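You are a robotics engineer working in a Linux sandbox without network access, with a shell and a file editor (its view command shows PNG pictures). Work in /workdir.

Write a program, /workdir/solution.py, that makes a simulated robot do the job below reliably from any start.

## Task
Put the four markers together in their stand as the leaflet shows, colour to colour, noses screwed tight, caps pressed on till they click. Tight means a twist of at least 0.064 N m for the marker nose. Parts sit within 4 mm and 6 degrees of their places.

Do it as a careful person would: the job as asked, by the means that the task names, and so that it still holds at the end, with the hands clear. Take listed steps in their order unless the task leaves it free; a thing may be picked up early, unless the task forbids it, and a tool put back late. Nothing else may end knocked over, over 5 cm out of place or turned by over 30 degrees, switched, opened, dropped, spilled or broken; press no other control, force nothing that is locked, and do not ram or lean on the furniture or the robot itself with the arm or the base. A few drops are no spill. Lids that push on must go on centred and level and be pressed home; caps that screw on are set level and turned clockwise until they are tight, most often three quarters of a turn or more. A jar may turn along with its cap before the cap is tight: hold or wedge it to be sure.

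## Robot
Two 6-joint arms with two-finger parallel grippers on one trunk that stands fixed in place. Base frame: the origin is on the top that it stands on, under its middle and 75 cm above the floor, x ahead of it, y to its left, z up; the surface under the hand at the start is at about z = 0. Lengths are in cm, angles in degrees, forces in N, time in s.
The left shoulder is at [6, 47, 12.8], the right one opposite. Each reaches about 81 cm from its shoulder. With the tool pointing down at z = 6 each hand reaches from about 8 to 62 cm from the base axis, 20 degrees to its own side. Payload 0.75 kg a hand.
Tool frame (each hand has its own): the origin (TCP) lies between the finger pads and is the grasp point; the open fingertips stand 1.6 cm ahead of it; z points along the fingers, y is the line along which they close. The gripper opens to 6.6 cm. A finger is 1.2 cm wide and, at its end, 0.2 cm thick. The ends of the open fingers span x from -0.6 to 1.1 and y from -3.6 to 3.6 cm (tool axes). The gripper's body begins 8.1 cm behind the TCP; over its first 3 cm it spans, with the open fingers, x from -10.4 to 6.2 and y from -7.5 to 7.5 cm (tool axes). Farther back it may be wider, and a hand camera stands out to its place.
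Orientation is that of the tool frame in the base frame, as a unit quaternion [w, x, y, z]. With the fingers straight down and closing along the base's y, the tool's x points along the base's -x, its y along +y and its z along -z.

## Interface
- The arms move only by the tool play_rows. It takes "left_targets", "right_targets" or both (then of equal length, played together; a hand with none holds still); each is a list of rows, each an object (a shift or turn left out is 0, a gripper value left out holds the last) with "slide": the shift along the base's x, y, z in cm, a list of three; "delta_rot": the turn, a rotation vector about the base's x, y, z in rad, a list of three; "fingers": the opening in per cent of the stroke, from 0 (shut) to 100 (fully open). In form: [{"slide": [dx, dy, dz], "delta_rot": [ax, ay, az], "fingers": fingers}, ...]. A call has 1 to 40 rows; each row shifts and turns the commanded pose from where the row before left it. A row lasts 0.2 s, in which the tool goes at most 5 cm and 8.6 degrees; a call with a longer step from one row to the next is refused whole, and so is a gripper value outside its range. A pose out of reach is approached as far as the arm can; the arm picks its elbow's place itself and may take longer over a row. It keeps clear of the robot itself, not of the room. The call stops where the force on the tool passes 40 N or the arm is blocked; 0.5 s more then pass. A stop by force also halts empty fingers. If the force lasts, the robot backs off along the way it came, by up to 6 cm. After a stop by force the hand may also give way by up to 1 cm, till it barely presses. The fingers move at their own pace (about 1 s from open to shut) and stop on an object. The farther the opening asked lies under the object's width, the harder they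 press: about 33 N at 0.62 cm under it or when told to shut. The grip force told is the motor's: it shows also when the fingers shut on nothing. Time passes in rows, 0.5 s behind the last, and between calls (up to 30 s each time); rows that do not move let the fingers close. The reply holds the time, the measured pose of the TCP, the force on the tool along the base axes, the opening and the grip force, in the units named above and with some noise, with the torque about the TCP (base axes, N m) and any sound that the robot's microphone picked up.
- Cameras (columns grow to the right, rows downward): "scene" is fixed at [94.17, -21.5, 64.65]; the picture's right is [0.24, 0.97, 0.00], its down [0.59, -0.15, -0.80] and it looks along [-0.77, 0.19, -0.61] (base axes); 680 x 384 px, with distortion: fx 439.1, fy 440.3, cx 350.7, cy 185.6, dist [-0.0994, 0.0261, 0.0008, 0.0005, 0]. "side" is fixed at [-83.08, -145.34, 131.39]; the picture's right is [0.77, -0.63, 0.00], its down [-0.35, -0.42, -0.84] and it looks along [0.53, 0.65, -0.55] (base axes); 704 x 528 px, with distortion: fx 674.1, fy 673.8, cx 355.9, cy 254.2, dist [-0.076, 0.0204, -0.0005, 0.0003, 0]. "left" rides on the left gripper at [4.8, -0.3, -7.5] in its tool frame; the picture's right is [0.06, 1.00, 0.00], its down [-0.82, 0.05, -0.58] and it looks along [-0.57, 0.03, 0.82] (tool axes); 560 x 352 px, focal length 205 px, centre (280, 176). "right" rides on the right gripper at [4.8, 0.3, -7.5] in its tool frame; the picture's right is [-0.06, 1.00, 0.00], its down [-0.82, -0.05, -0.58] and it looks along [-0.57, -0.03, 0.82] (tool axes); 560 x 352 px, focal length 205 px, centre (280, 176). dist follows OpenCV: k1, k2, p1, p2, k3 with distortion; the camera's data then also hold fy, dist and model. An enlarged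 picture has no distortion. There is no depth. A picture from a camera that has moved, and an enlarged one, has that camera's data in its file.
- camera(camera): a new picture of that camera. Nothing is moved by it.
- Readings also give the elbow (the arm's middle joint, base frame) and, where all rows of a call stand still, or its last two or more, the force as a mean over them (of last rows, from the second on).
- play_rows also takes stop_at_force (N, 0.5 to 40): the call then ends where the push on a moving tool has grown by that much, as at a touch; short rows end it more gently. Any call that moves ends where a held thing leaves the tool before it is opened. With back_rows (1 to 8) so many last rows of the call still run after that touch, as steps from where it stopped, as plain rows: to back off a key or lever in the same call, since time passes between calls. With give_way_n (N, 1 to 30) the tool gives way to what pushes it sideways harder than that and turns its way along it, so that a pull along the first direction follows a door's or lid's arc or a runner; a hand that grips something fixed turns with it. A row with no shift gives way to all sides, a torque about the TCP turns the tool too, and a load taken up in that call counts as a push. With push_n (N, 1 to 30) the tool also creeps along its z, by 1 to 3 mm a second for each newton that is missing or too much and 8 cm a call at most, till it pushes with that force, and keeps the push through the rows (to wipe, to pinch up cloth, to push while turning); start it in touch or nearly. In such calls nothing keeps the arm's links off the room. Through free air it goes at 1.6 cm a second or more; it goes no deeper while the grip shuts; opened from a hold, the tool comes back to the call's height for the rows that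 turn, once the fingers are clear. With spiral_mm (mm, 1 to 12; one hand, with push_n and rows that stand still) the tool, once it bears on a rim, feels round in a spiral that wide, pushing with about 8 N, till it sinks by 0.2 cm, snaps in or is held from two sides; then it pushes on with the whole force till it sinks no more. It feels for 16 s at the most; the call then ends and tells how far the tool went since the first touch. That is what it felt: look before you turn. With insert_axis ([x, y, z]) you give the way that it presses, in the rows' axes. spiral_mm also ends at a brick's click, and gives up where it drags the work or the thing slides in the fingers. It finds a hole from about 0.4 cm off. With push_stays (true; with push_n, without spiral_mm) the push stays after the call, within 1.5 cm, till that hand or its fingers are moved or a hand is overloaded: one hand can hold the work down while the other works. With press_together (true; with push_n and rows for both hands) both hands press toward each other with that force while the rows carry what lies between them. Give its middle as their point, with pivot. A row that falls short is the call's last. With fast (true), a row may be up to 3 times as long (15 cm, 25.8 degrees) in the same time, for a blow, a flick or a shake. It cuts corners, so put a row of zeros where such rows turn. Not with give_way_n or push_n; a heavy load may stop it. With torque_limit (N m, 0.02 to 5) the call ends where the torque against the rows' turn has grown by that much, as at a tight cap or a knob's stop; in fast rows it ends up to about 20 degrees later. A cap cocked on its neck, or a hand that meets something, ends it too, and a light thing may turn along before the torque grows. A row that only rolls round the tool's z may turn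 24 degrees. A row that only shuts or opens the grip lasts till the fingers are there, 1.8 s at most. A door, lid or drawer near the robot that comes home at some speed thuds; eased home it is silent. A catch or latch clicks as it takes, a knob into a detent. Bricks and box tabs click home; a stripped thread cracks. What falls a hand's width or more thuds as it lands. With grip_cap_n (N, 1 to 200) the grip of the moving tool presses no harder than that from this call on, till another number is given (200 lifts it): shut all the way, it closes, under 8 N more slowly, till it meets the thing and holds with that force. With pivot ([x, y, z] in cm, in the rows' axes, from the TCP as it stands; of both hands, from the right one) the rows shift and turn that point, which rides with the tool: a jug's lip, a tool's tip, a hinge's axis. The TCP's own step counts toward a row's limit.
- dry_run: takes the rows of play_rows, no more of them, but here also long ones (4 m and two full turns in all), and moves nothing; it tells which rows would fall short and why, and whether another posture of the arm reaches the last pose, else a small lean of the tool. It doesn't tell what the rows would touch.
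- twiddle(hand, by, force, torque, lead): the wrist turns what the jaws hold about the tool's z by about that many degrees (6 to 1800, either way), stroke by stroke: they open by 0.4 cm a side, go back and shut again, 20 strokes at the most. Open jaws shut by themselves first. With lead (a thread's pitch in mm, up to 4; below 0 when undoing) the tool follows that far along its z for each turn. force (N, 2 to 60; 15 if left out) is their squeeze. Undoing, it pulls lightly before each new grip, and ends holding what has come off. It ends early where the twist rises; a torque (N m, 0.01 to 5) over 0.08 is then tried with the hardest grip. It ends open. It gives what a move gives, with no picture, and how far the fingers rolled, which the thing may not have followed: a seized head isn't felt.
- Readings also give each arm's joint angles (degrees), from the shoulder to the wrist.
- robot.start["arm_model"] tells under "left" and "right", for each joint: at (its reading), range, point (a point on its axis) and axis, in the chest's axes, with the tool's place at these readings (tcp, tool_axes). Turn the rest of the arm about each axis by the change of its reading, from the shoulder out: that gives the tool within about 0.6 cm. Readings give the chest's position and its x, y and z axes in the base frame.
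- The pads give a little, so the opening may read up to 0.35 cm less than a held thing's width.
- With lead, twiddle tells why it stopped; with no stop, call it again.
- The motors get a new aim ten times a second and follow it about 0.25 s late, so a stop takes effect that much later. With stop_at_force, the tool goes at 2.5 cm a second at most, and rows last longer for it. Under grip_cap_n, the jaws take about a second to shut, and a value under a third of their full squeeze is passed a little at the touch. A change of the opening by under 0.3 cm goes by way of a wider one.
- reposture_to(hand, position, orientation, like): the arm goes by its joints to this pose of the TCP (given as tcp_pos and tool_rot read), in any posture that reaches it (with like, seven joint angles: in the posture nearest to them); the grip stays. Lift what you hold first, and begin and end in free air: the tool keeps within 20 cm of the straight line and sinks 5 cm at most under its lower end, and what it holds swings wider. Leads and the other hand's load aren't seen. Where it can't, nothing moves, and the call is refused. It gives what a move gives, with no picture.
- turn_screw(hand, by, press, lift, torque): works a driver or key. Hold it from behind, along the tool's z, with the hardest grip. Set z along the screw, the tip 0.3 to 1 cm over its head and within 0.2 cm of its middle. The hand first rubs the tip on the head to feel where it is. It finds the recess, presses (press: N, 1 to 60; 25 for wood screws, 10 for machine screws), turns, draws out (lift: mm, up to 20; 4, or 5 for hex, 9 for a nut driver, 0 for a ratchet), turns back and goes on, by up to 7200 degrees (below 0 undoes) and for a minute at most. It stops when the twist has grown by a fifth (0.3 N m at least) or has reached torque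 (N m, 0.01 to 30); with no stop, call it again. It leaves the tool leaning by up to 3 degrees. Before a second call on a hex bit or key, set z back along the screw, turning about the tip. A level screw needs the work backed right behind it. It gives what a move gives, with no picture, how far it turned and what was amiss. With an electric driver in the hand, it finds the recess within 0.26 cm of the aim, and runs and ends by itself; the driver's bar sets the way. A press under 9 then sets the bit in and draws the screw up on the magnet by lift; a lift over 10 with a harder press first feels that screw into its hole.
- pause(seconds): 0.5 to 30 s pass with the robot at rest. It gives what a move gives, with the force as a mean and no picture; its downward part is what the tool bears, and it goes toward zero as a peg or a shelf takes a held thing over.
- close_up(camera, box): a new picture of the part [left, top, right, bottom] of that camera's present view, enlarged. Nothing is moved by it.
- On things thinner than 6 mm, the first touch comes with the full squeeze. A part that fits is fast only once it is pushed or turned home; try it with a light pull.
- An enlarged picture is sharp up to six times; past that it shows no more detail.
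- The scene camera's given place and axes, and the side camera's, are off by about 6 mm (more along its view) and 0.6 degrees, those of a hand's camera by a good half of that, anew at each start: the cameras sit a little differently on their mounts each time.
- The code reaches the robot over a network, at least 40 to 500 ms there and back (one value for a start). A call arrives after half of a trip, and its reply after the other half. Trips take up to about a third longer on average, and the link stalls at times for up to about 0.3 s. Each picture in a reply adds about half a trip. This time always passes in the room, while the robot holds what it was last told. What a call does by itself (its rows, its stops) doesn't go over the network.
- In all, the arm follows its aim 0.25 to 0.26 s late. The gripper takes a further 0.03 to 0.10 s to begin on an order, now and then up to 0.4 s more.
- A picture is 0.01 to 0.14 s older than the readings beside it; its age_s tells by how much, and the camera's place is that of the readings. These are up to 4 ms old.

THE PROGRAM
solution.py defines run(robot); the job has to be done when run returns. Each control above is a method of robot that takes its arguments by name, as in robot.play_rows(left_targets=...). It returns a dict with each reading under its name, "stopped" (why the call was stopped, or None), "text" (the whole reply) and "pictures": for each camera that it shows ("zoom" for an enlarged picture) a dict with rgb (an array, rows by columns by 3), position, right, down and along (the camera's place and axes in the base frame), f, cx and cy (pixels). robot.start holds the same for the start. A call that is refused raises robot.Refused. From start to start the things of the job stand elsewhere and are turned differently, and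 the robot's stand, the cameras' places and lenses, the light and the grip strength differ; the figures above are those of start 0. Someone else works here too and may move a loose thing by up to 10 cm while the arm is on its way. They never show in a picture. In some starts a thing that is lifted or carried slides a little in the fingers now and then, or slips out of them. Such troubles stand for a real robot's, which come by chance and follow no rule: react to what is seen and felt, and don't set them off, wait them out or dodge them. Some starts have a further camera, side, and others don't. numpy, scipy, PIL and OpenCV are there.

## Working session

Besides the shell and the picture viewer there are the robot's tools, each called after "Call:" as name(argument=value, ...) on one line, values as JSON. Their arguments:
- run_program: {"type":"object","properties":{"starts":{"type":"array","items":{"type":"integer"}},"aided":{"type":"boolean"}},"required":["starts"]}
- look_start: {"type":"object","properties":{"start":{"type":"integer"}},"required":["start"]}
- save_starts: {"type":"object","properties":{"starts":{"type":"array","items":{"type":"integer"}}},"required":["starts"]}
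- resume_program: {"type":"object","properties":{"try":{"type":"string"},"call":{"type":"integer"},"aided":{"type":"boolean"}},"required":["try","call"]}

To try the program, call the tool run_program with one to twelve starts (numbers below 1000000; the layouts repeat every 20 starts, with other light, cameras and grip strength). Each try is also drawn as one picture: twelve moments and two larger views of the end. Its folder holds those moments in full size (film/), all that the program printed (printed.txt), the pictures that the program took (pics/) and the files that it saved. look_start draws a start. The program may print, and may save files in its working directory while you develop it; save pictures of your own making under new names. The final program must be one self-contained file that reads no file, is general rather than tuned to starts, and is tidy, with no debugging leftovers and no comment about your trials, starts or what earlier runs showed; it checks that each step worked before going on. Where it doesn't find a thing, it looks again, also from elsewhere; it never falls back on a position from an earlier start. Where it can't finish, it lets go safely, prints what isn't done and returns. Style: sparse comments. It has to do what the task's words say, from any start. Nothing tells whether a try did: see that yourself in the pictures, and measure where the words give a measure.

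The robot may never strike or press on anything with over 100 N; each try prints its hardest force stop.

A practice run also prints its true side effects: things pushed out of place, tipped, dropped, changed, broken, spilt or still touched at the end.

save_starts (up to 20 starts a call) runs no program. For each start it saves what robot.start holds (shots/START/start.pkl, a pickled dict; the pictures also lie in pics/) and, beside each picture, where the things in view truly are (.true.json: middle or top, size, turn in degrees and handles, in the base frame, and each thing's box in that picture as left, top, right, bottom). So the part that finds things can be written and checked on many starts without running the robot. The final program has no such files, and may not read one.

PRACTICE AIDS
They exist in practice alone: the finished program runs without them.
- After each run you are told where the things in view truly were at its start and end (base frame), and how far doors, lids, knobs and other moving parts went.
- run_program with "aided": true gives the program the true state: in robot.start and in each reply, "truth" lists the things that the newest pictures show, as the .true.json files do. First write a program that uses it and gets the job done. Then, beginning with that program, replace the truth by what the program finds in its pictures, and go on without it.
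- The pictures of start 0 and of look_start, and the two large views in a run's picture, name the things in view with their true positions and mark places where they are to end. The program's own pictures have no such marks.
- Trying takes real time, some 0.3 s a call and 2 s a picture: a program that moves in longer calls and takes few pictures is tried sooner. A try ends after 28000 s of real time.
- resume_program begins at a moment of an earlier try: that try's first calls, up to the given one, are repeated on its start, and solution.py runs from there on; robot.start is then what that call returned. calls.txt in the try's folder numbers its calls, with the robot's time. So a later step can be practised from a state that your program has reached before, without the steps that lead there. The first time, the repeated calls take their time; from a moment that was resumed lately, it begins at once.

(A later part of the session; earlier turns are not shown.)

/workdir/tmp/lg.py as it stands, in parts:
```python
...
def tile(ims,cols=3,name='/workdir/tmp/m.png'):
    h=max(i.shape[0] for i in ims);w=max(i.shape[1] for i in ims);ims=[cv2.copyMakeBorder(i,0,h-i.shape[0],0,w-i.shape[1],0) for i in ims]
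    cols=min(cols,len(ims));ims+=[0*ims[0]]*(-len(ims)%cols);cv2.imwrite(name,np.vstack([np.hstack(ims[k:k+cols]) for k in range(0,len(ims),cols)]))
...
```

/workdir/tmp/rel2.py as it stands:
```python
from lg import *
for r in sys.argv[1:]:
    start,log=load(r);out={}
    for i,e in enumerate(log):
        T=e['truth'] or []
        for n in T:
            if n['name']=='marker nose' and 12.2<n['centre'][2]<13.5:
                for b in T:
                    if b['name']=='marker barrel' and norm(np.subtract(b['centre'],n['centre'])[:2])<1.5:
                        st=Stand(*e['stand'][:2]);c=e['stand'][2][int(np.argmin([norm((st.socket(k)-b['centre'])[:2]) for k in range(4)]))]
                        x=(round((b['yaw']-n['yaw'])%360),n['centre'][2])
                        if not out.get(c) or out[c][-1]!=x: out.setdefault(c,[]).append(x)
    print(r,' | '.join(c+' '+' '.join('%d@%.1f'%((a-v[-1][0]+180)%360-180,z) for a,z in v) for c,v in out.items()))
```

Call:
run_program(starts=[719,717,711,727,739,721,723,728,729,733,735,738], aided=true)

```text
start 719: the program ran to its end; ended at 1406 s after 740 calls; force stops 0; side effects: none; picture: runs/033_start719/film.png
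truly, at the start (base frame, cm): marker stand middle [24.5, 1.4, 1.9], turned -95.0 degrees; marker barrel middle [32.4, 28.8, 5.6], turned -91.0 degrees; ink cartridge middle [26.4, 22.0, 6.1], turned -91.0 degrees; marker barrel middle [20.8, 29.1, 5.6], turned -91.0 degrees; ink cartridge middle [38.0, 21.7, 6.1], turned -91.0 degrees; marker barrel middle [38.2, 28.7, 5.6], turned -91.0 degrees; ink cartridge middle [20.6, 22.1, 6.1], turned -91.0 degrees; marker barrel middle [26.6, 29.0, 5.6], turned -91.0 degrees; ink cartridge middle [32.2, 21.8, 6.1], turned -91.0 degrees; marker nose middle [29.5, -40.6, 3.0], turned -80.0 degrees; nib cap middle [15.8, -9.9, 2.0], turned 93.0 degrees; marker nose middle [33.5, -32.9, 3.0], turned 166.0 degrees; nib cap middle [39.9, 9.7, 2.0], turned -175.0 degrees; marker nose middle [33.5, -1.5, 3.0], turned 71.0 degrees; nib cap middle [36.5, 14.6, 2.0], turned 164.0 degrees; marker nose middle [14.7, 7.9, 3.0], turned 3.0 degrees
truly, at the end (base frame, cm): marker stand middle [24.5, 1.4, 1.9], turned -95.0 degrees; marker barrel middle [25.9, 11.3, 5.5], turned 138.0 degrees; ink cartridge middle [26.0, 11.3, 6.4], turned 144.0 degrees; marker barrel middle [25.4, 4.7, 5.5], turned 135.0 degrees; ink cartridge middle [25.4, 4.7, 6.4], turned -139.0 degrees; marker barrel middle [24.8, -2.0, 5.5], turned 81.0 degrees; ink cartridge middle [24.8, -2.0, 6.4], turned 113.0 degrees; marker barrel middle [24.1, -8.6, 5.5], turned 58.0 degrees; ink cartridge middle [24.1, -8.5, 6.4], turned -21.0 degrees; marker nose middle [25.9, 11.3, 12.4], turned -82.0 degrees; nib cap middle [25.9, 11.3, 14.2], turned 95.0 degrees; marker nose middle [25.4, 4.7, 12.4], turned 152.0 degrees; nib cap middle [25.4, 4.7, 14.2], turned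 -54.0 degrees; marker nose middle [24.8, -2.0, 12.4], turned 128.0 degrees; nib cap middle [24.8, -2.0, 14.2], turned 119.0 degrees; marker nose middle [24.1, -8.6, 12.4], turned -170.0 degrees
all four markers are assembled
clock 1406 cpu 103 real 962 pics 132

start 717: the program ran to its end; ended at 1454 s after 862 calls; force stops 0; side effects: none; picture: runs/033_start717/film.png
truly, at the start (base frame, cm): marker stand middle [28.6, -4.5, 1.9], turned 160.0 degrees; marker barrel middle [41.9, 24.0, 5.6], turned -90.0 degrees; ink cartridge middle [36.1, 17.0, 6.1], turned -90.0 degrees; marker barrel middle [30.3, 24.0, 5.6], turned -90.0 degrees; ink cartridge middle [47.7, 17.0, 6.1], turned -90.0 degrees; marker barrel middle [47.7, 24.0, 5.6], turned -90.0 degrees; ink cartridge middle [30.3, 17.0, 6.1], turned -90.0 degrees; marker barrel middle [36.1, 24.0, 5.6], turned -90.0 degrees; ink cartridge middle [41.9, 17.0, 6.1], turned -90.0 degrees; marker nose middle [39.0, 7.1, 3.0], turned -10.0 degrees; nib cap middle [56.8, -32.2, 2.0], turned 124.0 degrees; marker nose middle [22.6, -28.5, 3.0], turned -8.0 degrees; nib cap middle [26.5, -23.3, 2.8], turned 67.0 degrees; marker nose middle [39.5, -19.4, 3.8], turned 21.0 degrees; nib cap middle [52.6, -24.4, 1.2], turned 102.0 degrees; marker nose middle [46.8, -10.0, 3.0], turned 165.0 degrees
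truly, at the end (base frame, cm): marker stand middle [28.6, -4.5, 1.9], turned 160.0 degrees; marker barrel middle [37.6, -8.5, 5.5], turned 134.0 degrees; ink cartridge middle [37.7, -8.4, 6.4], turned -110.0 degrees; marker barrel middle [31.5, -6.2, 5.5], turned -10.0 degrees; ink cartridge middle [31.5, -6.3, 6.4], turned 4.0 degrees; marker barrel middle [25.2, -3.9, 5.5], turned -6.0 degrees; ink cartridge middle [25.2, -4.0, 6.4], turned 9.0 degrees; marker barrel middle [19.1, -1.6, 5.5], turned 33.0 degrees; ink cartridge middle [19.1, -1.6, 6.4], turned 42.0 degrees; marker nose middle [37.6, -8.5, 12.4], turned 93.0 degrees; nib cap middle [37.6, -8.5, 14.2], turned -103.0 degrees; marker nose middle [31.5, -6.2, 12.4], turned -140.0 degrees; nib cap middle [31.5, -6.2, 14.2], turned 155.0 degrees; marker nose middle [25.2, -3.9, 12.4], turned -90.0 degrees; nib cap middle [25.2, -3.9, 14.2], turned -80.0 degrees; marker nose middle [19.1, -1.6, 12.4], turned 154.0 degrees
all four markers are assembled
clock 1454 cpu 97 real 1013 pics 132

start 711: the program ran to its end; ended at 1630 s after 919 calls; force stops 0; side effects: none; picture: runs/033_start711/film.png
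truly, at the start (base frame, cm): marker stand middle [35.2, 0.2, 1.9], turned 173.0 degrees; marker barrel middle [41.9, 24.0, 5.6], turned -90.0 degrees; ink cartridge middle [36.1, 17.0, 6.1], turned -90.0 degrees; marker barrel middle [30.3, 24.0, 5.6], turned -90.0 degrees; ink cartridge middle [47.7, 17.0, 6.1], turned -90.0 degrees; marker barrel middle [47.7, 24.0, 5.6], turned -90.0 degrees; ink cartridge middle [30.3, 17.0, 6.1], turned -90.0 degrees; marker barrel middle [36.1, 24.0, 5.6], turned -90.0 degrees; ink cartridge middle [41.9, 17.0, 6.1], turned -90.0 degrees; marker nose middle [44.1, -28.9, 3.8], turned 36.0 degrees; nib cap middle [31.2, -14.5, 2.0], turned 138.0 degrees; marker nose middle [32.8, -41.2, 3.0], turned -23.0 degrees; nib cap middle [25.2, -40.0, 2.0], turned -151.0 degrees; marker nose middle [49.5, -30.9, 3.8], turned -120.0 degrees; nib cap middle [32.4, -22.7, 2.8], turned -78.0 degrees; marker nose middle [33.8, 9.8, 3.0], turned -71.0 degrees
truly, at the end (base frame, cm): marker stand middle [35.3, 0.2, 1.9], turned 173.0 degrees; marker barrel middle [45.0, -1.6, 5.5], turned -155.0 degrees; ink cartridge middle [44.9, -1.6, 6.4], turned -39.0 degrees; marker barrel middle [38.5, -0.7, 5.5], turned 45.0 degrees; ink cartridge middle [38.5, -0.7, 6.4], turned 29.0 degrees; marker barrel middle [31.8, 0.0, 5.5], turned 30.0 degrees; ink cartridge middle [31.9, 0.0, 6.4], turned 48.0 degrees; marker barrel middle [25.3, 0.9, 5.5], turned -28.0 degrees; ink cartridge middle [25.3, 0.8, 6.4], turned -1.0 degrees; marker nose middle [45.0, -1.6, 12.4], turned -90.0 degrees; nib cap middle [45.0, -1.6, 14.2], turned -99.0 degrees; marker nose middle [38.5, -0.7, 12.4], turned -67.0 degrees; nib cap middle [38.5, -0.7, 14.2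], turned -18.0 degrees; marker nose middle [31.8, 0.0, 12.4], turned -47.0 degrees; nib cap middle [31.8, 0.0, 14.2], turned -49.0 degrees; marker nose middle [25.3, 0.9, 12.4], turned -161.0 degrees
all four markers are assembled
clock 1630 cpu 101 real 1118 pics 128

start 727: the program ran to its end; ended at 1333 s after 775 calls; force stops 0; side effects: none; picture: runs/033_start727/film.png
truly, at the start (base frame, cm): marker stand middle [33.9, -3.6, 1.9], turned -89.0 degrees; marker barrel middle [42.1, 24.1, 5.6], turned -90.0 degrees; ink cartridge middle [36.2, 17.1, 6.1], turned -90.0 degrees; marker barrel middle [30.5, 24.2, 5.6], turned -90.0 degrees; ink cartridge middle [47.8, 17.1, 6.1], turned -90.0 degrees; marker barrel middle [47.9, 24.1, 5.6], turned -90.0 degrees; ink cartridge middle [30.4, 17.2, 6.1], turned -90.0 degrees; marker barrel middle [36.3, 24.1, 5.6], turned -90.0 degrees; ink cartridge middle [42.0, 17.1, 6.1], turned -90.0 degrees; marker nose middle [24.4, -20.6, 3.0], turned 64.0 degrees; nib cap middle [34.6, -20.4, 2.8], turned -59.0 degrees; marker nose middle [22.5, 0.8, 3.0], turned 119.0 degrees; nib cap middle [44.8, -24.0, 2.8], turned -168.0 degrees; marker nose middle [55.6, -28.0, 3.0], turned 19.0 degrees; nib cap middle [42.9, -9.6, 2.0], turned -71.0 degrees; marker nose middle [22.6, -5.0, 3.0], turned -48.0 degrees
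truly, at the end (base frame, cm): marker stand middle [33.9, -3.6, 1.9], turned -89.0 degrees; marker barrel middle [34.4, 6.3, 5.5], turned 71.0 degrees; ink cartridge middle [34.4, 6.3, 6.4], turned 90.0 degrees; marker barrel middle [34.5, -0.4, 5.5], turned 72.0 degrees; ink cartridge middle [34.5, -0.3, 6.4], turned 76.0 degrees; marker barrel middle [34.5, -6.9, 5.5], turned 141.0 degrees; ink cartridge middle [34.5, -6.9, 6.4], turned -164.0 degrees; marker barrel middle [34.6, -13.6, 5.5], turned 73.0 degrees; ink cartridge middle [34.5, -13.6, 6.4], turned 75.0 degrees; marker nose middle [34.4, 6.3, 12.4], turned -30.0 degrees; nib cap middle [34.4, 6.3, 14.2], turned -150.0 degrees; marker nose middle [34.5, -0.4, 12.4], turned -63.0 degrees; nib cap middle [34.5, -0.4, 14.2], turned -135.0 degrees; marker nose middle [34.5, -6.9, 12.4], turned -136.0 degrees; nib cap middle [34.5, -6.9, 14.2], turned -146.0 degrees; marker nose middle [34.6, -13.6, 12.4], turned -23.0 degrees
all four markers are assembled
clock 1333 cpu 92 real 940 pics 124

start 739: the program ran to its end; ended at 1468 s after 780 calls; force stops 0; side effects: none; picture: runs/033_start739/film.png
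truly, at the start (base frame, cm): marker stand middle [24.5, 1.4, 1.9], turned -95.0 degrees; marker barrel middle [32.4, 28.8, 5.6], turned -91.0 degrees; ink cartridge middle [26.4, 22.0, 6.1], turned -91.0 degrees; marker barrel middle [20.8, 29.1, 5.6], turned -91.0 degrees; ink cartridge middle [38.0, 21.7, 6.1], turned -91.0 degrees; marker barrel middle [38.2, 28.7, 5.6], turned -91.0 degrees; ink cartridge middle [20.6, 22.1, 6.1], turned -91.0 degrees; marker barrel middle [26.6, 29.0, 5.6], turned -91.0 degrees; ink cartridge middle [32.2, 21.8, 6.1], turned -91.0 degrees; marker nose middle [29.5, -40.6, 3.0], turned -80.0 degrees; nib cap middle [15.8, -9.9, 2.0], turned 93.0 degrees; marker nose middle [33.5, -32.9, 3.0], turned 166.0 degrees; nib cap middle [39.9, 9.7, 2.0], turned -175.0 degrees; marker nose middle [33.5, -1.5, 3.0], turned 71.0 degrees; nib cap middle [36.5, 14.6, 2.0], turned 164.0 degrees; marker nose middle [14.7, 7.9, 3.0], turned 3.0 degrees
truly, at the end (base frame, cm): marker stand middle [24.5, 1.4, 1.9], turned -95.0 degrees; marker barrel middle [25.9, 11.2, 5.5], turned 121.0 degrees; ink cartridge middle [25.9, 11.1, 6.4], turned 124.0 degrees; marker barrel middle [25.3, 4.7, 5.5], turned 139.0 degrees; ink cartridge middle [25.4, 4.8, 6.4], turned 125.0 degrees; marker barrel middle [24.8, -2.0, 5.5], turned 88.0 degrees; ink cartridge middle [24.8, -2.0, 6.4], turned 112.0 degrees; marker barrel middle [24.1, -8.6, 5.5], turned 61.0 degrees; ink cartridge middle [24.1, -8.5, 6.4], turned -32.0 degrees; marker nose middle [25.9, 11.2, 12.4], turned -92.0 degrees; nib cap middle [25.9, 11.2, 14.2], turned -161.0 degrees; marker nose middle [25.3, 4.7, 12.4], turned 137.0 degrees; nib cap middle [25.3, 4.7, 14.2], turned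 -87.0 degrees; marker nose middle [24.8, -2.0, 12.4], turned 136.0 degrees; nib cap middle [24.8, -2.0, 14.2], turned 119.0 degrees; marker nose middle [24.1, -8.6, 12.4], turned -165.0 degrees
green cap: the green cap is not where it was
all four markers are assembled
clock 1468 cpu 108 real 991 pics 142

start 721: the program ran to its end; ended at 1670 s after 846 calls; force stops 0; side effects: none; picture: runs/033_start721/film.png
truly, at the start (base frame, cm): marker stand middle [23.8, 2.1, 1.9], turned -27.0 degrees; marker barrel middle [36.9, 24.0, 5.6], turned -90.0 degrees; ink cartridge middle [31.1, 17.0, 6.1], turned -90.0 degrees; marker barrel middle [25.3, 24.0, 5.6], turned -90.0 degrees; ink cartridge middle [42.7, 17.0, 6.1], turned -90.0 degrees; marker barrel middle [42.7, 24.0, 5.6], turned -90.0 degrees; ink cartridge middle [25.3, 17.0, 6.1], turned -90.0 degrees; marker barrel middle [31.1, 24.0, 5.6], turned -90.0 degrees; ink cartridge middle [36.9, 17.0, 6.1], turned -90.0 degrees; marker nose middle [45.2, -42.6, 1.1], turned 42.0 degrees; nib cap middle [38.0, -32.8, 2.8], turned 147.0 degrees; marker nose middle [23.3, -36.1, 3.0], turned 81.0 degrees; nib cap middle [36.7, -13.2, 2.0], turned 171.0 degrees; marker nose middle [53.4, -27.8, 3.0], turned -34.0 degrees; nib cap middle [45.2, 2.4, 2.0], turned -44.0 degrees; marker nose middle [32.4, -13.7, 3.0], turned -88.0 degrees
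truly, at the end (base frame, cm): marker stand middle [23.8, 2.0, 1.9], turned -27.0 degrees; marker barrel middle [15.2, 7.0, 5.5], turned 172.0 degrees; ink cartridge middle [15.3, 7.0, 6.4], turned 51.0 degrees; marker barrel middle [21.1, 4.0, 5.5], turned 80.0 degrees; ink cartridge middle [21.1, 4.0, 6.4], turned 38.0 degrees; marker barrel middle [27.1, 1.1, 5.5], turned 27.0 degrees; ink cartridge middle [27.1, 1.0, 6.4], turned 55.0 degrees; marker barrel middle [33.0, -1.8, 5.5], turned -12.0 degrees; ink cartridge middle [33.0, -1.9, 6.4], turned 58.0 degrees; marker nose middle [15.2, 7.0, 12.4], turned -110.0 degrees; nib cap middle [15.2, 7.0, 14.2], turned 73.0 degrees; marker nose middle [21.1, 4.0, 12.4], turned -124.0 degrees; nib cap middle [21.1, 4.0, 14.2], turned -160.0 degrees; marker nose middle [27.1, 1.1, 12.4], turned 98.0 degrees; nib cap middle [27.1, 1.1, 14.2], turned -75.0 degrees; marker nose middle [33.0, -1.8, 12.4], turned -62.0 degrees
all four markers are assembled
clock 1670 cpu 103 real 1122 pics 125

start 723: the program ran to its end; ended at 1433 s after 753 calls; force stops 0; side effects: none; picture: runs/033_start723/film.png
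truly, at the start (base frame, cm): marker stand middle [24.0, 5.8, 1.9], turned 144.0 degrees; marker barrel middle [41.9, 34.0, 5.6], turned -90.0 degrees; ink cartridge middle [36.1, 27.0, 6.1], turned -90.0 degrees; marker barrel middle [30.3, 34.0, 5.6], turned -90.0 degrees; ink cartridge middle [47.7, 27.0, 6.1], turned -90.0 degrees; marker barrel middle [47.7, 34.0, 5.6], turned -90.0 degrees; ink cartridge middle [30.3, 27.0, 6.1], turned -90.0 degrees; marker barrel middle [36.1, 34.0, 5.6], turned -90.0 degrees; ink cartridge middle [41.9, 27.0, 6.1], turned -90.0 degrees; marker nose middle [34.6, -34.8, 3.0], turned -121.0 degrees; nib cap middle [42.7, 1.7, 2.0], turned -142.0 degrees; marker nose middle [45.1, -6.7, 3.0], turned 167.0 degrees; nib cap middle [25.0, -6.0, 1.1], turned -98.0 degrees; marker nose middle [21.7, -19.7, 3.0], turned -130.0 degrees; nib cap middle [48.2, -0.6, 2.0], turned 63.0 degrees; marker nose middle [58.5, -21.2, 3.0], turned -82.0 degrees
truly, at the end (base frame, cm): marker stand middle [24.0, 5.8, 1.9], turned 144.0 degrees; marker barrel middle [31.7, -0.6, 5.5], turned -125.0 degrees; ink cartridge middle [31.7, -0.6, 6.4], turned -5.0 degrees; marker barrel middle [26.3, 3.3, 5.5], turned 85.0 degrees; ink cartridge middle [26.3, 3.2, 6.4], turned 162.0 degrees; marker barrel middle [20.9, 7.2, 5.5], turned 86.0 degrees; ink cartridge middle [20.9, 7.2, 6.4], turned 33.0 degrees; marker barrel middle [15.6, 11.1, 5.5], turned -171.0 degrees; ink cartridge middle [15.6, 11.1, 6.4], turned 88.0 degrees; marker nose middle [31.7, -0.6, 12.4], turned -81.0 degrees; nib cap middle [31.7, -0.6, 14.2], turned 174.0 degrees; marker nose middle [26.3, 3.3, 12.4], turned -3.0 degrees; nib cap middle [26.3, 3.3, 14.2],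 turned -80.0 degrees; marker nose middle [20.9, 7.2, 12.4], turned -66.0 degrees; nib cap middle [20.9, 7.2, 14.2], turned 94.0 degrees; marker nose middle [15.6, 11.1, 12.4], turned 136.0 degrees
all four markers are assembled
clock 1432 cpu 97 real 970 pics 128

start 728: the program ran to its end; ended at 1334 s after 761 calls; force stops 0; side effects: none; picture: runs/033_start728/film.png
truly, at the start (base frame, cm): marker stand middle [22.2, -3.0, 1.9], turned 35.0 degrees; marker barrel middle [41.9, 24.0, 5.6], turned -90.0 degrees; ink cartridge middle [36.1, 17.0, 6.1], turned -90.0 degrees; marker barrel middle [30.3, 24.0, 5.6], turned -90.0 degrees; ink cartridge middle [47.7, 17.0, 6.1], turned -90.0 degrees; marker barrel middle [47.7, 24.0, 5.6], turned -90.0 degrees; ink cartridge middle [30.3, 17.0, 6.1], turned -90.0 degrees; marker barrel middle [36.1, 24.0, 5.6], turned -90.0 degrees; ink cartridge middle [41.9, 17.0, 6.1], turned -90.0 degrees; marker nose middle [45.3, 0.7, 3.0], turned 71.0 degrees; nib cap middle [32.2, -35.0, 1.1], turned 177.0 degrees; marker nose middle [51.6, 5.6, 3.0], turned -63.0 degrees; nib cap middle [50.4, -10.6, 2.0], turned 63.0 degrees; marker nose middle [46.1, -29.1, 3.8], turned 35.0 degrees; nib cap middle [25.3, -39.7, 2.0], turned 77.0 degrees; marker nose middle [23.0, -19.7, 3.0], turned -110.0 degrees
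truly, at the end (base frame, cm): marker stand middle [22.1, -3.0, 1.9], turned 35.0 degrees; marker barrel middle [13.7, -8.3, 5.5], turned 47.0 degrees; ink cartridge middle [13.7, -8.3, 6.4], turned 69.0 degrees; marker barrel middle [19.1, -4.3, 5.5], turned 70.0 degrees; ink cartridge middle [19.1, -4.4, 6.4], turned 48.0 degrees; marker barrel middle [24.5, -0.5, 5.5], turned -134.0 degrees; ink cartridge middle [24.5, -0.6, 6.4], turned 48.0 degrees; marker barrel middle [29.9, 3.3, 5.5], turned -60.0 degrees; ink cartridge middle [29.8, 3.2, 6.4], turned 46.0 degrees; marker nose middle [13.7, -8.3, 12.4], turned -138.0 degrees; nib cap middle [13.7, -8.3, 14.2], turned 133.0 degrees; marker nose middle [19.1, -4.3, 12.4], turned 91.0 degrees; nib cap middle [19.1, -4.3, 14.2], turned 93.0 degrees; marker nose middle [24.5, -0.5, 12.4], turned 158.0 degrees; nib cap middle [24.5, -0.5, 14.2], turned -73.0 degrees; marker nose middle [29.9, 3.3, 12.4], turned -80.0 degrees
all four markers are assembled
clock 1334 cpu 100 real 930 pics 130

start 729: the program ran to its end; ended at 1622 s after 796 calls; force stops 0; side effects: none; picture: runs/033_start729/film.png
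truly, at the start (base frame, cm): marker stand middle [31.6, 6.6, 1.9], turned -175.0 degrees; marker barrel middle [36.9, 29.0, 5.6], turned -90.0 degrees; ink cartridge middle [31.1, 22.0, 6.1], turned -90.0 degrees; marker barrel middle [25.3, 29.0, 5.6], turned -90.0 degrees; ink cartridge middle [42.7, 22.0, 6.1], turned -90.0 degrees; marker barrel middle [42.7, 29.0, 5.6], turned -90.0 degrees; ink cartridge middle [25.3, 22.0, 6.1], turned -90.0 degrees; marker barrel middle [31.1, 29.0, 5.6], turned -90.0 degrees; ink cartridge middle [36.9, 22.0, 6.1], turned -90.0 degrees; marker nose middle [39.8, -22.6, 3.8], turned 174.0 degrees; nib cap middle [51.6, -22.3, 2.0], turned 108.0 degrees; marker nose middle [40.6, -7.3, 3.0], turned -154.0 degrees; nib cap middle [19.0, -10.2, 2.0], turned -67.0 degrees; marker nose middle [34.4, -20.0, 3.8], turned 103.0 degrees; nib cap middle [35.5, -7.0, 2.0], turned 34.0 degrees; marker nose middle [17.2, -23.3, 3.0], turned 76.0 degrees
truly, at the end (base frame, cm): marker stand middle [31.7, 6.6, 1.9], turned -175.0 degrees; marker barrel middle [41.6, 7.0, 5.5], turned -87.0 degrees; ink cartridge middle [41.6, 6.9, 6.4], turned 30.0 degrees; marker barrel middle [35.0, 6.3, 5.5], turned -157.0 degrees; ink cartridge middle [35.0, 6.3, 6.4], turned 64.0 degrees; marker barrel middle [28.5, 5.7, 5.5], turned 132.0 degrees; ink cartridge middle [28.4, 5.7, 6.4], turned 150.0 degrees; marker barrel middle [21.8, 5.2, 5.5], turned 85.0 degrees; ink cartridge middle [21.8, 5.2, 6.4], turned 99.0 degrees; marker nose middle [41.6, 7.0, 12.4], turned -156.0 degrees; nib cap middle [41.6, 7.0, 14.2], turned 62.0 degrees; marker nose middle [35.0, 6.3, 12.4], turned -13.0 degrees; nib cap middle [35.0, 6.3, 14.2], turned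 -55.0 degrees; marker nose middle [28.5, 5.7, 12.4], turned -80.0 degrees; nib cap middle [28.5, 5.7, 14.2], turned 35.0 degrees; marker nose middle [21.8, 5.2, 12.4], turned 158.0 degrees
all four markers are assembled
clock 1622 cpu 100 real 1085 pics 126

start 733: the program ran to its end; ended at 1526 s after 825 calls; force stops 0; side effects: none; picture: runs/033_start733/film.png
truly, at the start (base frame, cm): marker stand middle [15.6, 12.4, 1.9], turned 10.0 degrees; marker barrel middle [31.9, 34.0, 5.6], turned -90.0 degrees; ink cartridge middle [26.1, 27.0, 6.1], turned -90.0 degrees; marker barrel middle [20.3, 34.0, 5.6], turned -90.0 degrees; ink cartridge middle [37.7, 27.0, 6.1], turned -90.0 degrees; marker barrel middle [37.7, 34.0, 5.6], turned -90.0 degrees; ink cartridge middle [20.3, 27.0, 6.1], turned -90.0 degrees; marker barrel middle [26.1, 34.0, 5.6], turned -90.0 degrees; ink cartridge middle [31.9, 27.0, 6.1], turned -90.0 degrees; marker nose middle [15.7, -28.8, 3.0], turned -53.0 degrees; nib cap middle [31.2, -31.1, 2.0], turned -126.0 degrees; marker nose middle [35.1, -18.6, 3.8], turned 150.0 degrees; nib cap middle [35.1, -4.4, 2.0], turned 23.0 degrees; marker nose middle [44.3, -18.7, 3.0], turned -17.0 degrees; nib cap middle [12.6, -0.5, 2.0], turned -174.0 degrees; marker nose middle [28.7, -2.9, 3.0], turned 142.0 degrees
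truly, at the end (base frame, cm): marker stand middle [15.6, 12.4, 1.9], turned 10.0 degrees; marker barrel middle [5.7, 11.2, 5.5], turned 94.0 degrees; ink cartridge middle [5.7, 11.2, 6.4], turned -138.0 degrees; marker barrel middle [12.1, 12.3, 5.5], turned -11.0 degrees; ink cartridge middle [12.2, 12.3, 6.4], turned -142.0 degrees; marker barrel middle [18.7, 13.6, 5.5], turned 84.0 degrees; ink cartridge middle [18.7, 13.6, 6.4], turned -120.0 degrees; marker barrel middle [25.2, 14.8, 5.5], turned -13.0 degrees; ink cartridge middle [25.3, 14.7, 6.4], turned -41.0 degrees; marker nose middle [5.7, 11.2, 12.4], turned 82.0 degrees; nib cap middle [5.7, 11.2, 14.2], turned -153.0 degrees; marker nose middle [12.1, 12.3, 12.4], turned -100.0 degrees; nib cap middle [12.1, 12.3, 14.2], turned 4.0 degrees; marker nose middle [18.7, 13.6, 12.4], turned 122.0 degrees; nib cap middle [18.7, 13.6, 14.2], turned -15.0 degrees; marker nose middle [25.2, 14.8, 12.4], turned -173.0 degrees
all four markers are assembled
clock 1526 cpu 109 real 1046 pics 136

start 735: the program ran to its end; ended at 1519 s after 779 calls; force stops 0; side effects: none; picture: runs/033_start735/film.png
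truly, at the start (base frame, cm): marker stand middle [21.0, 9.2, 1.9], turned -165.0 degrees; marker barrel middle [36.9, 29.0, 5.6], turned -90.0 degrees; ink cartridge middle [31.1, 22.0, 6.1], turned -90.0 degrees; marker barrel middle [25.3, 29.0, 5.6], turned -90.0 degrees; ink cartridge middle [42.7, 22.0, 6.1], turned -90.0 degrees; marker barrel middle [42.7, 29.0, 5.6], turned -90.0 degrees; ink cartridge middle [25.3, 22.0, 6.1], turned -90.0 degrees; marker barrel middle [31.1, 29.0, 5.6], turned -90.0 degrees; ink cartridge middle [36.9, 22.0, 6.1], turned -90.0 degrees; marker nose middle [18.2, -3.0, 3.0], turned -57.0 degrees; nib cap middle [29.2, -26.2, 2.8], turned 111.0 degrees; marker nose middle [22.2, -26.9, 3.8], turned -52.0 degrees; nib cap middle [17.9, -17.2, 2.0], turned 115.0 degrees; marker nose middle [37.0, -32.4, 3.0], turned -78.0 degrees; nib cap middle [40.1, -23.6, 2.8], turned -112.0 degrees; marker nose middle [36.5, -37.8, 3.0], turned 155.0 degrees
truly, at the end (base frame, cm): marker stand middle [21.0, 9.2, 1.9], turned -165.0 degrees; marker barrel middle [30.8, 11.2, 5.5], turned 69.0 degrees; ink cartridge middle [30.8, 11.3, 6.4], turned 111.0 degrees; marker barrel middle [24.3, 9.5, 5.5], turned 91.0 degrees; ink cartridge middle [24.3, 9.4, 6.4], turned 62.0 degrees; marker barrel middle [18.0, 7.8, 5.5], turned 31.0 degrees; ink cartridge middle [18.0, 7.7, 6.4], turned 35.0 degrees; marker barrel middle [11.6, 6.0, 5.5], turned 60.0 degrees; ink cartridge middle [11.6, 6.0, 6.4], turned 115.0 degrees; marker nose middle [30.8, 11.2, 12.4], turned -147.0 degrees; nib cap middle [30.8, 11.2, 14.2], turned 6.0 degrees; marker nose middle [24.3, 9.5, 12.4], turned -123.0 degrees; nib cap middle [24.3, 9.5, 14.2],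 turned 8.0 degrees; marker nose middle [18.0, 7.8, 12.4], turned 31.0 degrees; nib cap middle [18.0, 7.8, 14.2], turned -68.0 degrees; marker nose middle [11.6, 6.0, 12.4], turned -59.0 degrees
all four markers are assembled
clock 1518 cpu 99 real 1003 pics 126

start 738: the program ran to its end; ended at 1779 s after 876 calls; force stops 0; side effects: none; picture: runs/033_start738/film.png
truly, at the start (base frame, cm): marker stand middle [26.1, 1.4, 1.9], turned -174.0 degrees; marker barrel middle [31.9, 29.0, 5.6], turned -90.0 degrees; ink cartridge middle [26.1, 22.0, 6.1], turned -90.0 degrees; marker barrel middle [20.3, 29.0, 5.6], turned -90.0 degrees; ink cartridge middle [37.7, 22.0, 6.1], turned -90.0 degrees; marker barrel middle [37.7, 29.0, 5.6], turned -90.0 degrees; ink cartridge middle [20.3, 22.0, 6.1], turned -90.0 degrees; marker barrel middle [26.1, 29.0, 5.6], turned -90.0 degrees; ink cartridge middle [31.9, 22.0, 6.1], turned -90.0 degrees; marker nose middle [13.3, -20.7, 3.0], turned -175.0 degrees; nib cap middle [35.8, -23.1, 2.8], turned -19.0 degrees; marker nose middle [38.9, -16.1, 3.8], turned -112.0 degrees; nib cap middle [20.4, -15.4, 2.8], turned -25.0 degrees; marker nose middle [38.4, 12.3, 3.0], turned 14.0 degrees; nib cap middle [18.6, -31.0, 1.1], turned -178.0 degrees; marker nose middle [30.2, -10.1, 3.0], turned 56.0 degrees
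truly, at the end (base frame, cm): marker stand middle [26.1, 1.4, 1.9], turned -174.0 degrees; marker barrel middle [36.0, 1.8, 5.5], turned 170.0 degrees; ink cartridge middle [36.0, 1.8, 6.4], turned -177.0 degrees; marker barrel middle [29.5, 1.2, 5.5], turned -117.0 degrees; ink cartridge middle [29.6, 1.2, 6.4], turned 40.0 degrees; marker barrel middle [22.8, 0.5, 5.5], turned -51.0 degrees; ink cartridge middle [22.9, 0.5, 6.4], turned 27.0 degrees; marker barrel middle [16.2, -0.2, 5.5], turned 25.0 degrees; ink cartridge middle [16.2, -0.3, 6.4], turned -100.0 degrees; marker nose middle [36.0, 1.8, 12.4], turned -141.0 degrees; nib cap middle [36.0, 1.8, 14.2], turned 97.0 degrees; marker nose middle [29.5, 1.2, 12.4], turned 89.0 degrees; nib cap middle [29.5, 1.2, 14.2], turned -43.0 degrees; marker nose middle [22.8, 0.5, 12.4], turned -54.0 degrees; nib cap middle [22.8, 0.5, 14.2], turned 117.0 degrees; marker nose middle [16.2, -0.2, 12.4], turned -157.0 degrees
black cap: the black cap is not where it was
all four markers are assembled
clock 1779 cpu 105 real 1126 pics 144
```

```bash
cd /workdir/tmp; sed 's/np\.//g' o3.txt | cut -c1-330; grep -h "stock\|TROUBLE\|pick green cap" ../runs/033_start739/notes.txt ../runs/033_start719/notes.txt ../runs/033_start738/notes.txt | cut -c1-260; timeout 300 python3 w1.py 33 | cut -c1-200 | head -40; for s in 719 717 711 727 739 721 723 728 729 733 735 738; do timeout 100 python3 rel2.py 33:$s | tail -1 | cut -c1-200; done
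```

```text
29:600 [('green', [51.0, -14.0, 1.0], False_, 109), ('green', [46.0, -12.0, 1.0], False_, 109), ('green', [53.0, -23.0, 1.0], False_, 109), ('green', [50.0, -11.0, 1.0], False_, 109)]
29:601 []
29:602 [('blue', [51.0, -16.0, 2.0], True_, 999)]
29:603 [('red', [17.0, -1.0, 1.0], False_, 110), ('red', [18.0, -3.0, 1.0], False_, 109), ('red', [17.0, -2.0, 1.0], False_, 109), ('red', [18.0, -4.0, 1.0], False_, 109)]
29:604 []
29:605 []
29:606 []
29:607 []
29:608 []
29:609 []
29:610 []
29:611 []
30:612 []
31:653 []
31:654 []
31:655 []
31:656 []
30:617 [('blue', [63.0, -23.0, 1.0], False_, 999), ('blue', [63.0, -23.0, 1.0], False_, 999), ('blue', [61.0, -21.0, 1.0], False_, 999), ('blue', [58.0, -29.0, 1.0], False_, 999)]
31:658 []
30:619 []
  66.5 #42 p19 stock [46.87  4.57  0.7 ] [array([29.2, 25.2,  0. ]), array([ 26.4, -22.8,   0. ])] [] []
1155.9 #624 p99 pick green cap [  4.74 -14.29   2.  ] right lean 0 spin 0
1160.5 #626 p100 TROUBLE the green cap is not where it was
1217.7 #660 p113 stock [46.89  4.57  0.7 ] [array([29.2, 25.2,  0. ]), array([ 26.4, -22.8,   0. ])] [] [('green barrel', [24.0, -8.7, 5.5]), ('blue barrel', [24.6, -2.2, 5.5]), ('red barrel', [25.3, 4.4, 5.5]), ('black barrel', [25.9, 11.0, 5.5]), ('green car
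1217.7 #660 p113 pick green cap [ -1.58 -10.45   2.  ] right lean 0 spin 225
  67.9 #42 p19 stock [46.86  4.46  0.7 ] [array([29.2, 25.2,  0. ]), array([ 26.4, -22.8,   0. ])] [] []
1177.5 #623 p105 pick green cap [  4.74 -14.44   2.  ] right lean 0 spin 0
  71.0 #42 p19 stock [46.7   1.05  0.7 ] [array([28.8, 25.6,  0. ]), array([ 28.8, -21.2,   0. ])] [] [('blue cap', [18.6, -30.9, 1.2])]
1452.0 #719 p104 TROUBLE the black cap is not where it was
1515.6 #753 p117 stock [46.72  1.05  0.7 ] [array([28.8, 25.6,  0. ]), array([ 28.8, -21.6,   0. ])] [] [('black barrel', [36.0, 1.8, 5.5]), ('red barrel', [29.5, 1.1, 5.5]), ('blue barrel', [22.9, 0.5, 5.5]), ('green barrel', [16.3, -0.2, 5.5]), ('black cartr
1706.6 #841 p137 pick green cap [ 35.91 -40.28   2.  ] right lean 0 spin 240
033_start733 red l 0 r35 a90 1.7(0.4,-6,12) 2.6(0.8,-8,15) 3.5*(0.7,-0,3) 3.5*(0.7,-1,3)
033_start717 blu r 0 r47 a-86 1.7(0.4,-1,8) 2.5(0.4,-1,-3) 3.4*(0.4,-1,-2) 3.4*(0.5,-0,1)
033_start717 gre r 0 r47 a86 1.7(0.3,-6,11) 2.5(0.5,-6,16) 3.4*(0.7,0,1) 3.4*(0.7,-1,-2)
033_start721 gre r 0 r53 a-86 1.7(0.3,-2,10) 2.5(0.6,-2,7) 3.4*(0.4,-1,-6) 3.4*(0.6,1,-3)
033_start723 bla r 0 r53 a83 1.6(0.1,-4,11) 2.4*(0.4,0,-5) 2.4(0.3,-6,12) 3.2*(0.5,1,0)
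033_start738 gre l 0 r48 a83 1.6(0.2,-3,5) 2.4(0.4,-5,13) 3.2*(0.6,-1,-7) 3.2*(0.7,-1,-5)
033_start711 gre r 0 r52 a-74 1.3(0.4,-1,11) 1.9(0.6,-4,8) 2.6*(0.8,-0,-7) 2.6*(0.8,-0,-4)
033_start735 blu l 0 r41 a88 1.7(0.3,-5,15) 2.6*(0.7,-0,-1) 2.6*(0.4,-1,-6)
033_start729 gre l 0 r45 a74 1.3(0.3,-4,10) 1.9*(0.5,-1,-3) 1.9(0.4,-5,14) 2.5*(0.5,-2,-8)
033_start728 gre l 0 r50 a-84 1.6(0.5,-2,9) 2.4*(0.4,0,-9) 2.4*(0.5,-0,1)
033_start717 bla r 0 r50 a-70 1.2(0.4,-2,8) 1.7(0.6,-1,8) 2.3*(0.5,-2,-5) 2.3*(0.5,-0,-12)
033_start735 red l 0 r42 a79 1.4(0.3,-5,16) 2.2*(0.5,-1,-5) 2.2*(0.5,-1,-5)
033_start717 red r 0 r48 a-78 1.4(0.4,-3,13) 2.1*(0.5,-1,-1) 2.1*(0.4,0,2)
033_start733 blu l 0 r36 a79 1.4(0.5,-5,9) 2.1*(0.5,0,-8) 2.1*(0.5,-1,-3)
033_start728 blu l 0 r51 a-76 1.3(0.4,-2,5) 2.0*(0.4,-1,-3) 2.0*(0.4,-1,-3)
033_start711 red r 12 r57 a-61 1.0(0.5,-4,15) 1.4(0.7,-2,9) 1.9*(0.4,-1,-8) 1.9*(0.3,-2,-7)
033_start735 bla l 0 r44 a70 1.2(0.4,-2,12) 1.7*(0.7,-0,-6) 1.7*(0.9,-0,-5)
033_start738 red l 0 r52 a69 1.1*(0.4,-0,-6) 1.1(0.2,1,-2) 1.7*(0.5,0,-8)
033_start721 bla l 0 r41 a50 0.9(0.4,-3,10) 1.2*(0.7,-1,-3) 1.2(0.5,-6,15) 1.6*(0.7,-1,-5)
033_start729 blu l 0 r47 a66 1.1(0.3,-3,12) 1.6*(0.6,1,2) 1.6*(0.7,2,-1)
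033_start733 bla l 0 r36 a-80 1.5*(0.5,-1,-1) 1.5*(0.5,-1,-4)
033_start738 blu r 0 r50 a-65 1.1(0.6,-1,8) 1.5*(0.7,-2,-1) 1.5*(0.7,-3,-4)
033_start721 blu l 0 r50 a39 0.8(0.6,1,9) 1.1*(0.5,0,-9) 1.1(0.7,-2,11) 1.4*(1.0,0,-11)
033_start721 red l 0 r45 a44 0.8(0.4,-3,15) 1.1*(0.7,1,-9) 1.1(0.5,-3,12) 1.4*(0.6,-1,-6)
033_start729 red l 0 r50 a59 1.0(0.3,1,1) 1.4*(0.6,2,-4) 1.4*(0.6,0,-8)
033_start711 bla r 24 r60 a-56 0.9(0.7,-4,25) 1.3*(0.3,-2,-1) 1.3*(0.3,-1,-3)
033_start711 blu l 12 r53 a54 0.9(0.2,-5,15) 1.3*(0.6,0,-3) 1.3*(0.6,0,-3)
033_start729 bla l 12 r54 a53 0.9*(0.5,0,-4) 0.9(0.4,2,0) 1.3*(0.8,0,-1)
(array([0.7, 0.8, 1. , 1.1, 1.2, 1.3, 1.4, 1.5, 1.6, 1.7, 1.9, 2. , 2.1, 2.2, 2.3, 2.4, 2.5, 2.6, 3.2, 3.4, 3.5]), array([ 2, 10,  3,  3,  2,  3,  3,  2,  2,  2,  1,  1,  2,  1,  1,  1,  1,  2,  2,  3
33:719 green 0@13.0 0@12.4 | blue -1@13.0 -1@12.4 0@12.4 | red 0@13.0 0@12.4 | black 0@13.0 0@12.4
33:717 black 0@13.0 -1@12.4 0@12.4 -1@12.4 0@12.4 | red 1@13.0 0@12.4 | blue 0@13.0 1@12.4 0@12.4 | green 0@13.0 0@12.4
33:711 black 0@13.0 0@12.4 | red 1@13.0 1@12.4 0@12.4 | blue -1@13.0 -1@12.4 0@12.4 | green 0@13.0 0@12.4
33:727 green 0@13.0 0@12.4 | blue 0@13.0 0@12.4 | red 0@13.0 1@12.4 0@12.4 | black 0@13.0 0@12.4
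33:739 green 0@13.0 0@12.4 | blue 1@13.0 1@12.4 0@12.4 | red 0@13.0 0@12.4 | black 0@13.0 0@12.4
33:721 green 0@13.0 0@12.4 | blue 0@13.0 0@12.4 | red 0@13.0 1@12.4 0@12.4 | black -1@13.0 -1@12.4 0@12.4
33:723 black 1@13.0 0@12.4 | red 0@13.0 0@12.4 | blue 0@13.0 0@12.4 | green 0@13.0 0@12.4
33:728 black 0@13.0 0@12.4 | red -1@13.0 0@12.4 | blue -1@13.0 0@12.4 -1@12.4 0@12.4 | green -1@13.0 0@12.4
33:729 black 0@13.0 0@12.4 | red 1@13.0 1@12.4 0@12.4 | blue 2@13.0 0@12.4 | green -1@13.0 0@13.0 0@12.4
33:733 green 0@13.0 0@12.4 | blue 0@13.0 0@12.4 | black 0@13.0 0@12.4 | red -1@13.2 0@13.3 -1@13.0 0@12.4
33:735 black 1@13.0 0@12.4 | red 0@13.0 0@12.4 | green 0@13.0 0@12.4 | blue 1@13.0 1@12.4 0@12.4
33:738 black 0@13.0 0@12.4 | red 4@13.0 0@12.4 | blue -1@13.0 0@12.4 | green 0@13.0 0@12.4
```

```bash
cd /workdir/runs; ls 032_start717/pics | grep png | sort -n | head -75 | tr '\n' ' '; echo; ls 032_start711/pics | grep png | sort -n | sed -n '70,125p' | tr '\n' ' '; head -c 600 032_start711/calls.txt
```

```text
000_left.png 000_right.png 000_scene.png 000_side.png 004_scene.png 006_left.png 009_left.png 011_left.png 013_left.png 016_left.png 018_left.png 021_left.png 023_left.png 026_left.png 029_right.png 032_right.png 035_right.png 037_right.png 039_right.png 042_right.png 044_right.png 046_right.png 049_right.png 051_scene.png 054_zoom.png 065_zoom.png 066_zoom.png 071_zoom.png 072_zoom.png 086_zoom.png 089_zoom.png 100_zoom.png 101_zoom.png 104_zoom.png 105_zoom.png 122_zoom.png 123_zoom.png 143_zoom.png 144_zoom.png 156_zoom.png 158_zoom.png 171_zoom.png 172_zoom.png 176_zoom.png 177_zoom.png 196_zoom.png 207_left.png 209_left.png 211_left.png 214_left.png 216_left.png 218_left.png 221_right.png 224_right.png 226_right.png 228_right.png 230_right.png 232_right.png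 234_scene.png 236_zoom.png 238_zoom.png 249_zoom.png 250_zoom.png 253_zoom.png 254_zoom.png 264_zoom.png 267_zoom.png 278_zoom.png 279_zoom.png 281_zoom.png 282_zoom.png 301_zoom.png 303_zoom.png 313_zoom.png 314_zoom.png 
299_zoom.png 300_zoom.png 302_zoom.png 303_zoom.png 317_zoom.png 319_zoom.png 332_zoom.png 333_zoom.png 337_zoom.png 338_zoom.png 352_zoom.png 354_zoom.png 370_left.png 372_left.png 374_left.png 376_left.png 378_left.png 380_left.png 383_right.png 385_right.png 387_right.png 390_right.png 392_right.png 394_right.png 396_zoom.png 398_zoom.png 401_zoom.png 562_zoom.png 564_zoom.png 574_zoom.png 575_zoom.png 578_zoom.png 579_zoom.png 585_zoom.png 586_zoom.png 588_zoom.png 589_zoom.png 604_zoom.png 607_zoom.png 728_zoom.png 730_zoom.png 741_zoom.png 742_zoom.png 746_zoom.png 747_zoom.png 761_zoom.png 764_zoom.png 863_zoom.png 865_zoom.png 873_zoom.png 874_zoom.png 876_zoom.png 877_zoom.png 886_zoom.png 889_zoom.png 948_zoom.png 1 3.3 s play_rows
2 6.2 s play_rows
3 6.3 s close_up
4 8.9 s play_rows
5 9.0 s camera
6 11.7 s play_rows
7 11.8 s camera
8 14.6 s play_rows
9 14.7 s camera
10 16.4 s play_rows
11 16.5 s camera
12 18.3 s play_rows
13 18.4 s camera
14 22.7 s play_rows
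15 22.8 s camera
16 24.7 s play_rows
17 24.9 s camera
18 27.4 s play_rows
19 27.5 s camera
20 30.0 s play_rows
21 30.1 s camera
22 33.5 s play_rows
23 34.9 s play_rows
24 35.0 s camera
25 37.8 s play_rows
26 37.9 s camera
27 40.6 s play_rows
28 40.8 s camera
29 42.5 s play_rows
30 42.6 s camera
31 44.3 s play_rows
32 44.4 s camera
33 48.8 s play_ro
```

```bash
cd /workdir/tmp; cat > q7.py <<'E'
from lg import *
ims=[]
for a in sys.argv[1:]:
    if ':' in a: d='/workdir/runs/%03d_start%s/pics/'%(int(a.split(':')[0]),a.split(':')[1])
    else:
        im=cv2.imread(glob.glob(d+'%03d_*.png'%int(a))[0]);im=cv2.resize(im,(448,282));cv2.putText(im,a,(4,16),0,.55,(0,128,255),2);ims.append(im)
tile(ims,3)
E
timeout 60 python3 q7.py 32:717 158 176 177 196 236 32:711 354 398 401 562; sed -n 175,205p ../runs/032_start717/calls.txt | cut -c1-120 | tr '\n' ';'; echo; sed -n 352,368p ../runs/032_start711/calls.txt | cut -c1-140| tr '\n' ';'
```

```text
175 255.4 s play_rows;176 259.3 s play_rows;177 260.7 s play_rows;178 260.8 s camera;179 263.5 s play_rows;180 263.6 s camera;181 266.3 s play_rows;182 266.4 s camera;183 268.1 s play_rows;184 268.2 s camera;185 269.6 s play_rows;186 269.7 s camera;187 274.0 s play_rows;188 274.1 s camera;189 278.2 s play_rows;190 279.6 s play_rows;191 279.7 s camera;192 282.4 s play_rows;193 282.4 s camera;194 285.1 s play_rows;195 285.2 s camera;196 286.9 s play_rows;197 287.0 s camera;198 288.5 s play_rows;199 288.6 s camera;200 292.9 s play_rows;201 292.9 s camera;202 297.0 s play_rows;203 297.1 s camera;204 305.9 s play_rows;205 306.0 s close_up;
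352 557.0 s play_rows;353 557.2 s close_up;354 565.5 s play_rows;355 565.6 s close_up;356 569.3 s play_rows;357 572.8 s play_rows;358 572.9 s close_up;359 574.7 s play_rows;360 576.3 s play_rows;361 578.4 s play_rows;362 580.9 s play_rows;363 582.6 s play_rows;364 584.2 s play_rows;365 585.4 s play_rows;366 586.7 s play_rows;367 591.3 s play_rows;368 592.3 s play_rows;
```

View /workdir/tmp/m.png

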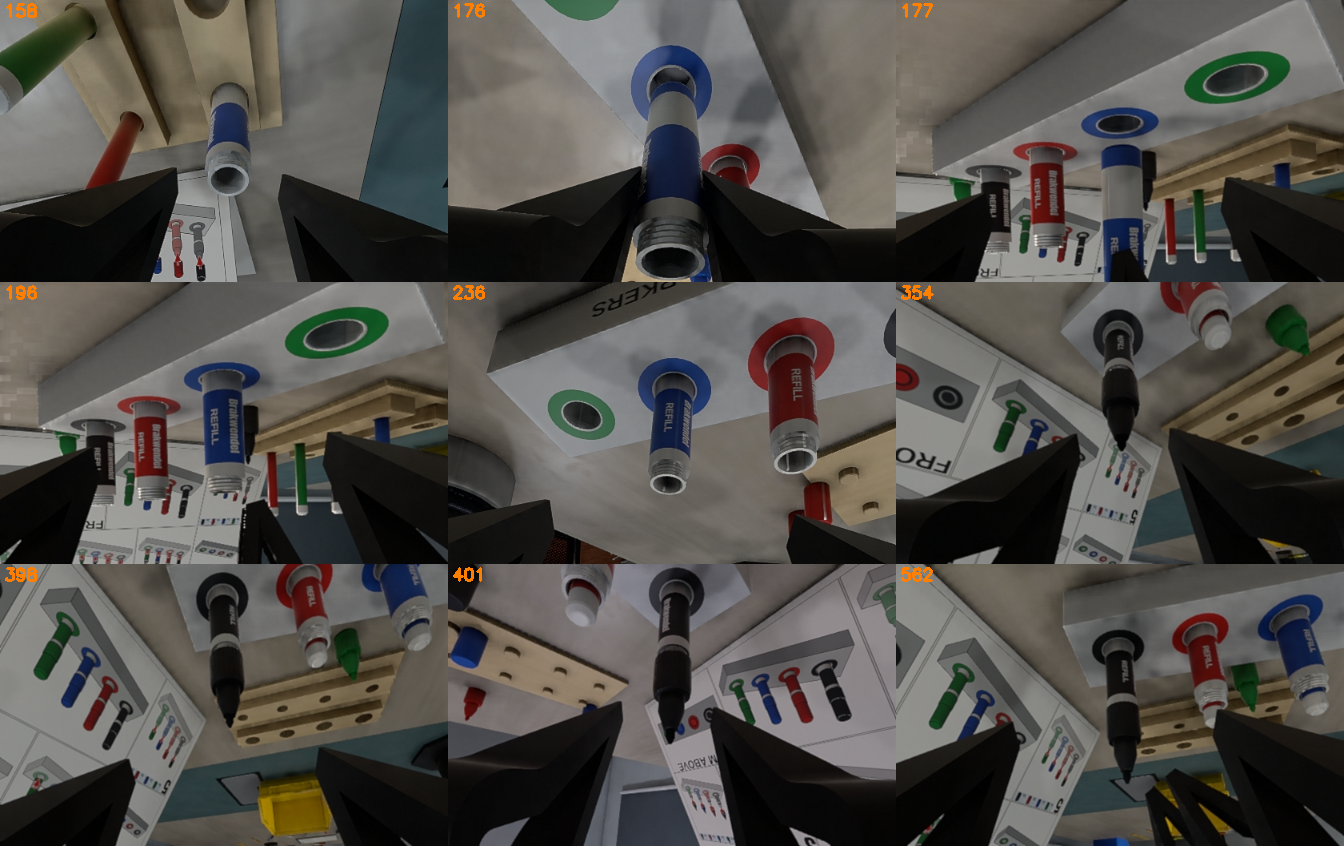

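```bash
cd /workdir/runs; for f in $(grep -l "is not where it was" 0{2[2-9],3}*_*/notes.txt); do echo -n "$(dirname $f): "; grep -E "pick \w+ cap|is not where it was" $f | sed -E 's/.*pick (\w+) cap \[ *([-0-9.]+) +([-0-9.]+).*/\1(\2,\3)/; s/.*TROUBLE the (.*) is not where.*/<\1!>/' | tr '\n' ' '; echo; done | cut -c1-200
```

```text
022_start304: <stand!> <stand!> green(27.29,13.01) blue(46.99,-32.68) red(32.13,-21.76) black(39.05,-8.17) 
022_start317: black(57.2,-32.4) <black cap!> black(57.26,-32.36) red(26.93,-23.43) blue(53.09,-24.65) blue(18.,12.) green(26.4,-40.96) 
024_start340: black(17.69,-8.7) <black cap!> 
025_start401: green(19.2,-10.5) blue(44.8,2.61) red(36.36,-12.9) <red cap!> red(30.44,-12.23) black(37.63,-32.49) 
025_start409: black(52.53,-22.13) red(19.81,-10.) <red cap!> red(26.58,-11.79) blue(36.3,-6.77) green(31.88,-35.67) 
028_start504: <blue nose!> <blue nose!> green(27.26,13.04) blue(46.95,-32.68) red(32.09,-21.73) black(39.05,-8.11) 
028_start509: <black nose!> red(19.85,-10.) blue(37.7,-8.39) green(31.81,-35.72) 
028_start517: <blue barrel!> <blue barrel!> <blue barrel!> <blue barrel!> black(57.26,-32.44) red(26.89,-23.49) green(26.4,-40.9) 
028_start518: <green cartridge!> <green cartridge!> <green cartridge!> black(35.88,-22.87) red(20.28,-15.41) blue(18.51,-30.94) 
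029_start600: green(47.89,-19.6) blue(13.73,-26.15) red(41.08,-35.66) <red cap!> red(43.26,-44.93) black(17.81,-8.63) 
029_start603: black(42.15,1.9) <black cap!> black(49.1,6.55) red(24.63,-6.06) blue(47.75,-0.4) green(47.29,-25.36) 
029_start608: black(31.55,-35.19) red(50.19,-10.99) blue(24.67,-39.85) <blue cap!> blue(22.8,-46.16) green(43.2,-20.76) 
031_start658: black(35.75,-23.13) <black cap!> black(34.04,-17.94) red(20.42,-15.35) blue(18.63,-30.83) green(35.97,-40.33) 
033_start738: black(35.73,-23.08) <black cap!> black(31.05,-21.01) red(20.36,-15.41) blue(18.57,-30.87) green(35.91,-40.28) 
033_start739: green(4.74,-14.29) <green cap!> green(-1.58,-10.45) blue(36.49,14.34) red(39.85,9.36) black(15.48,-10.14) 
```

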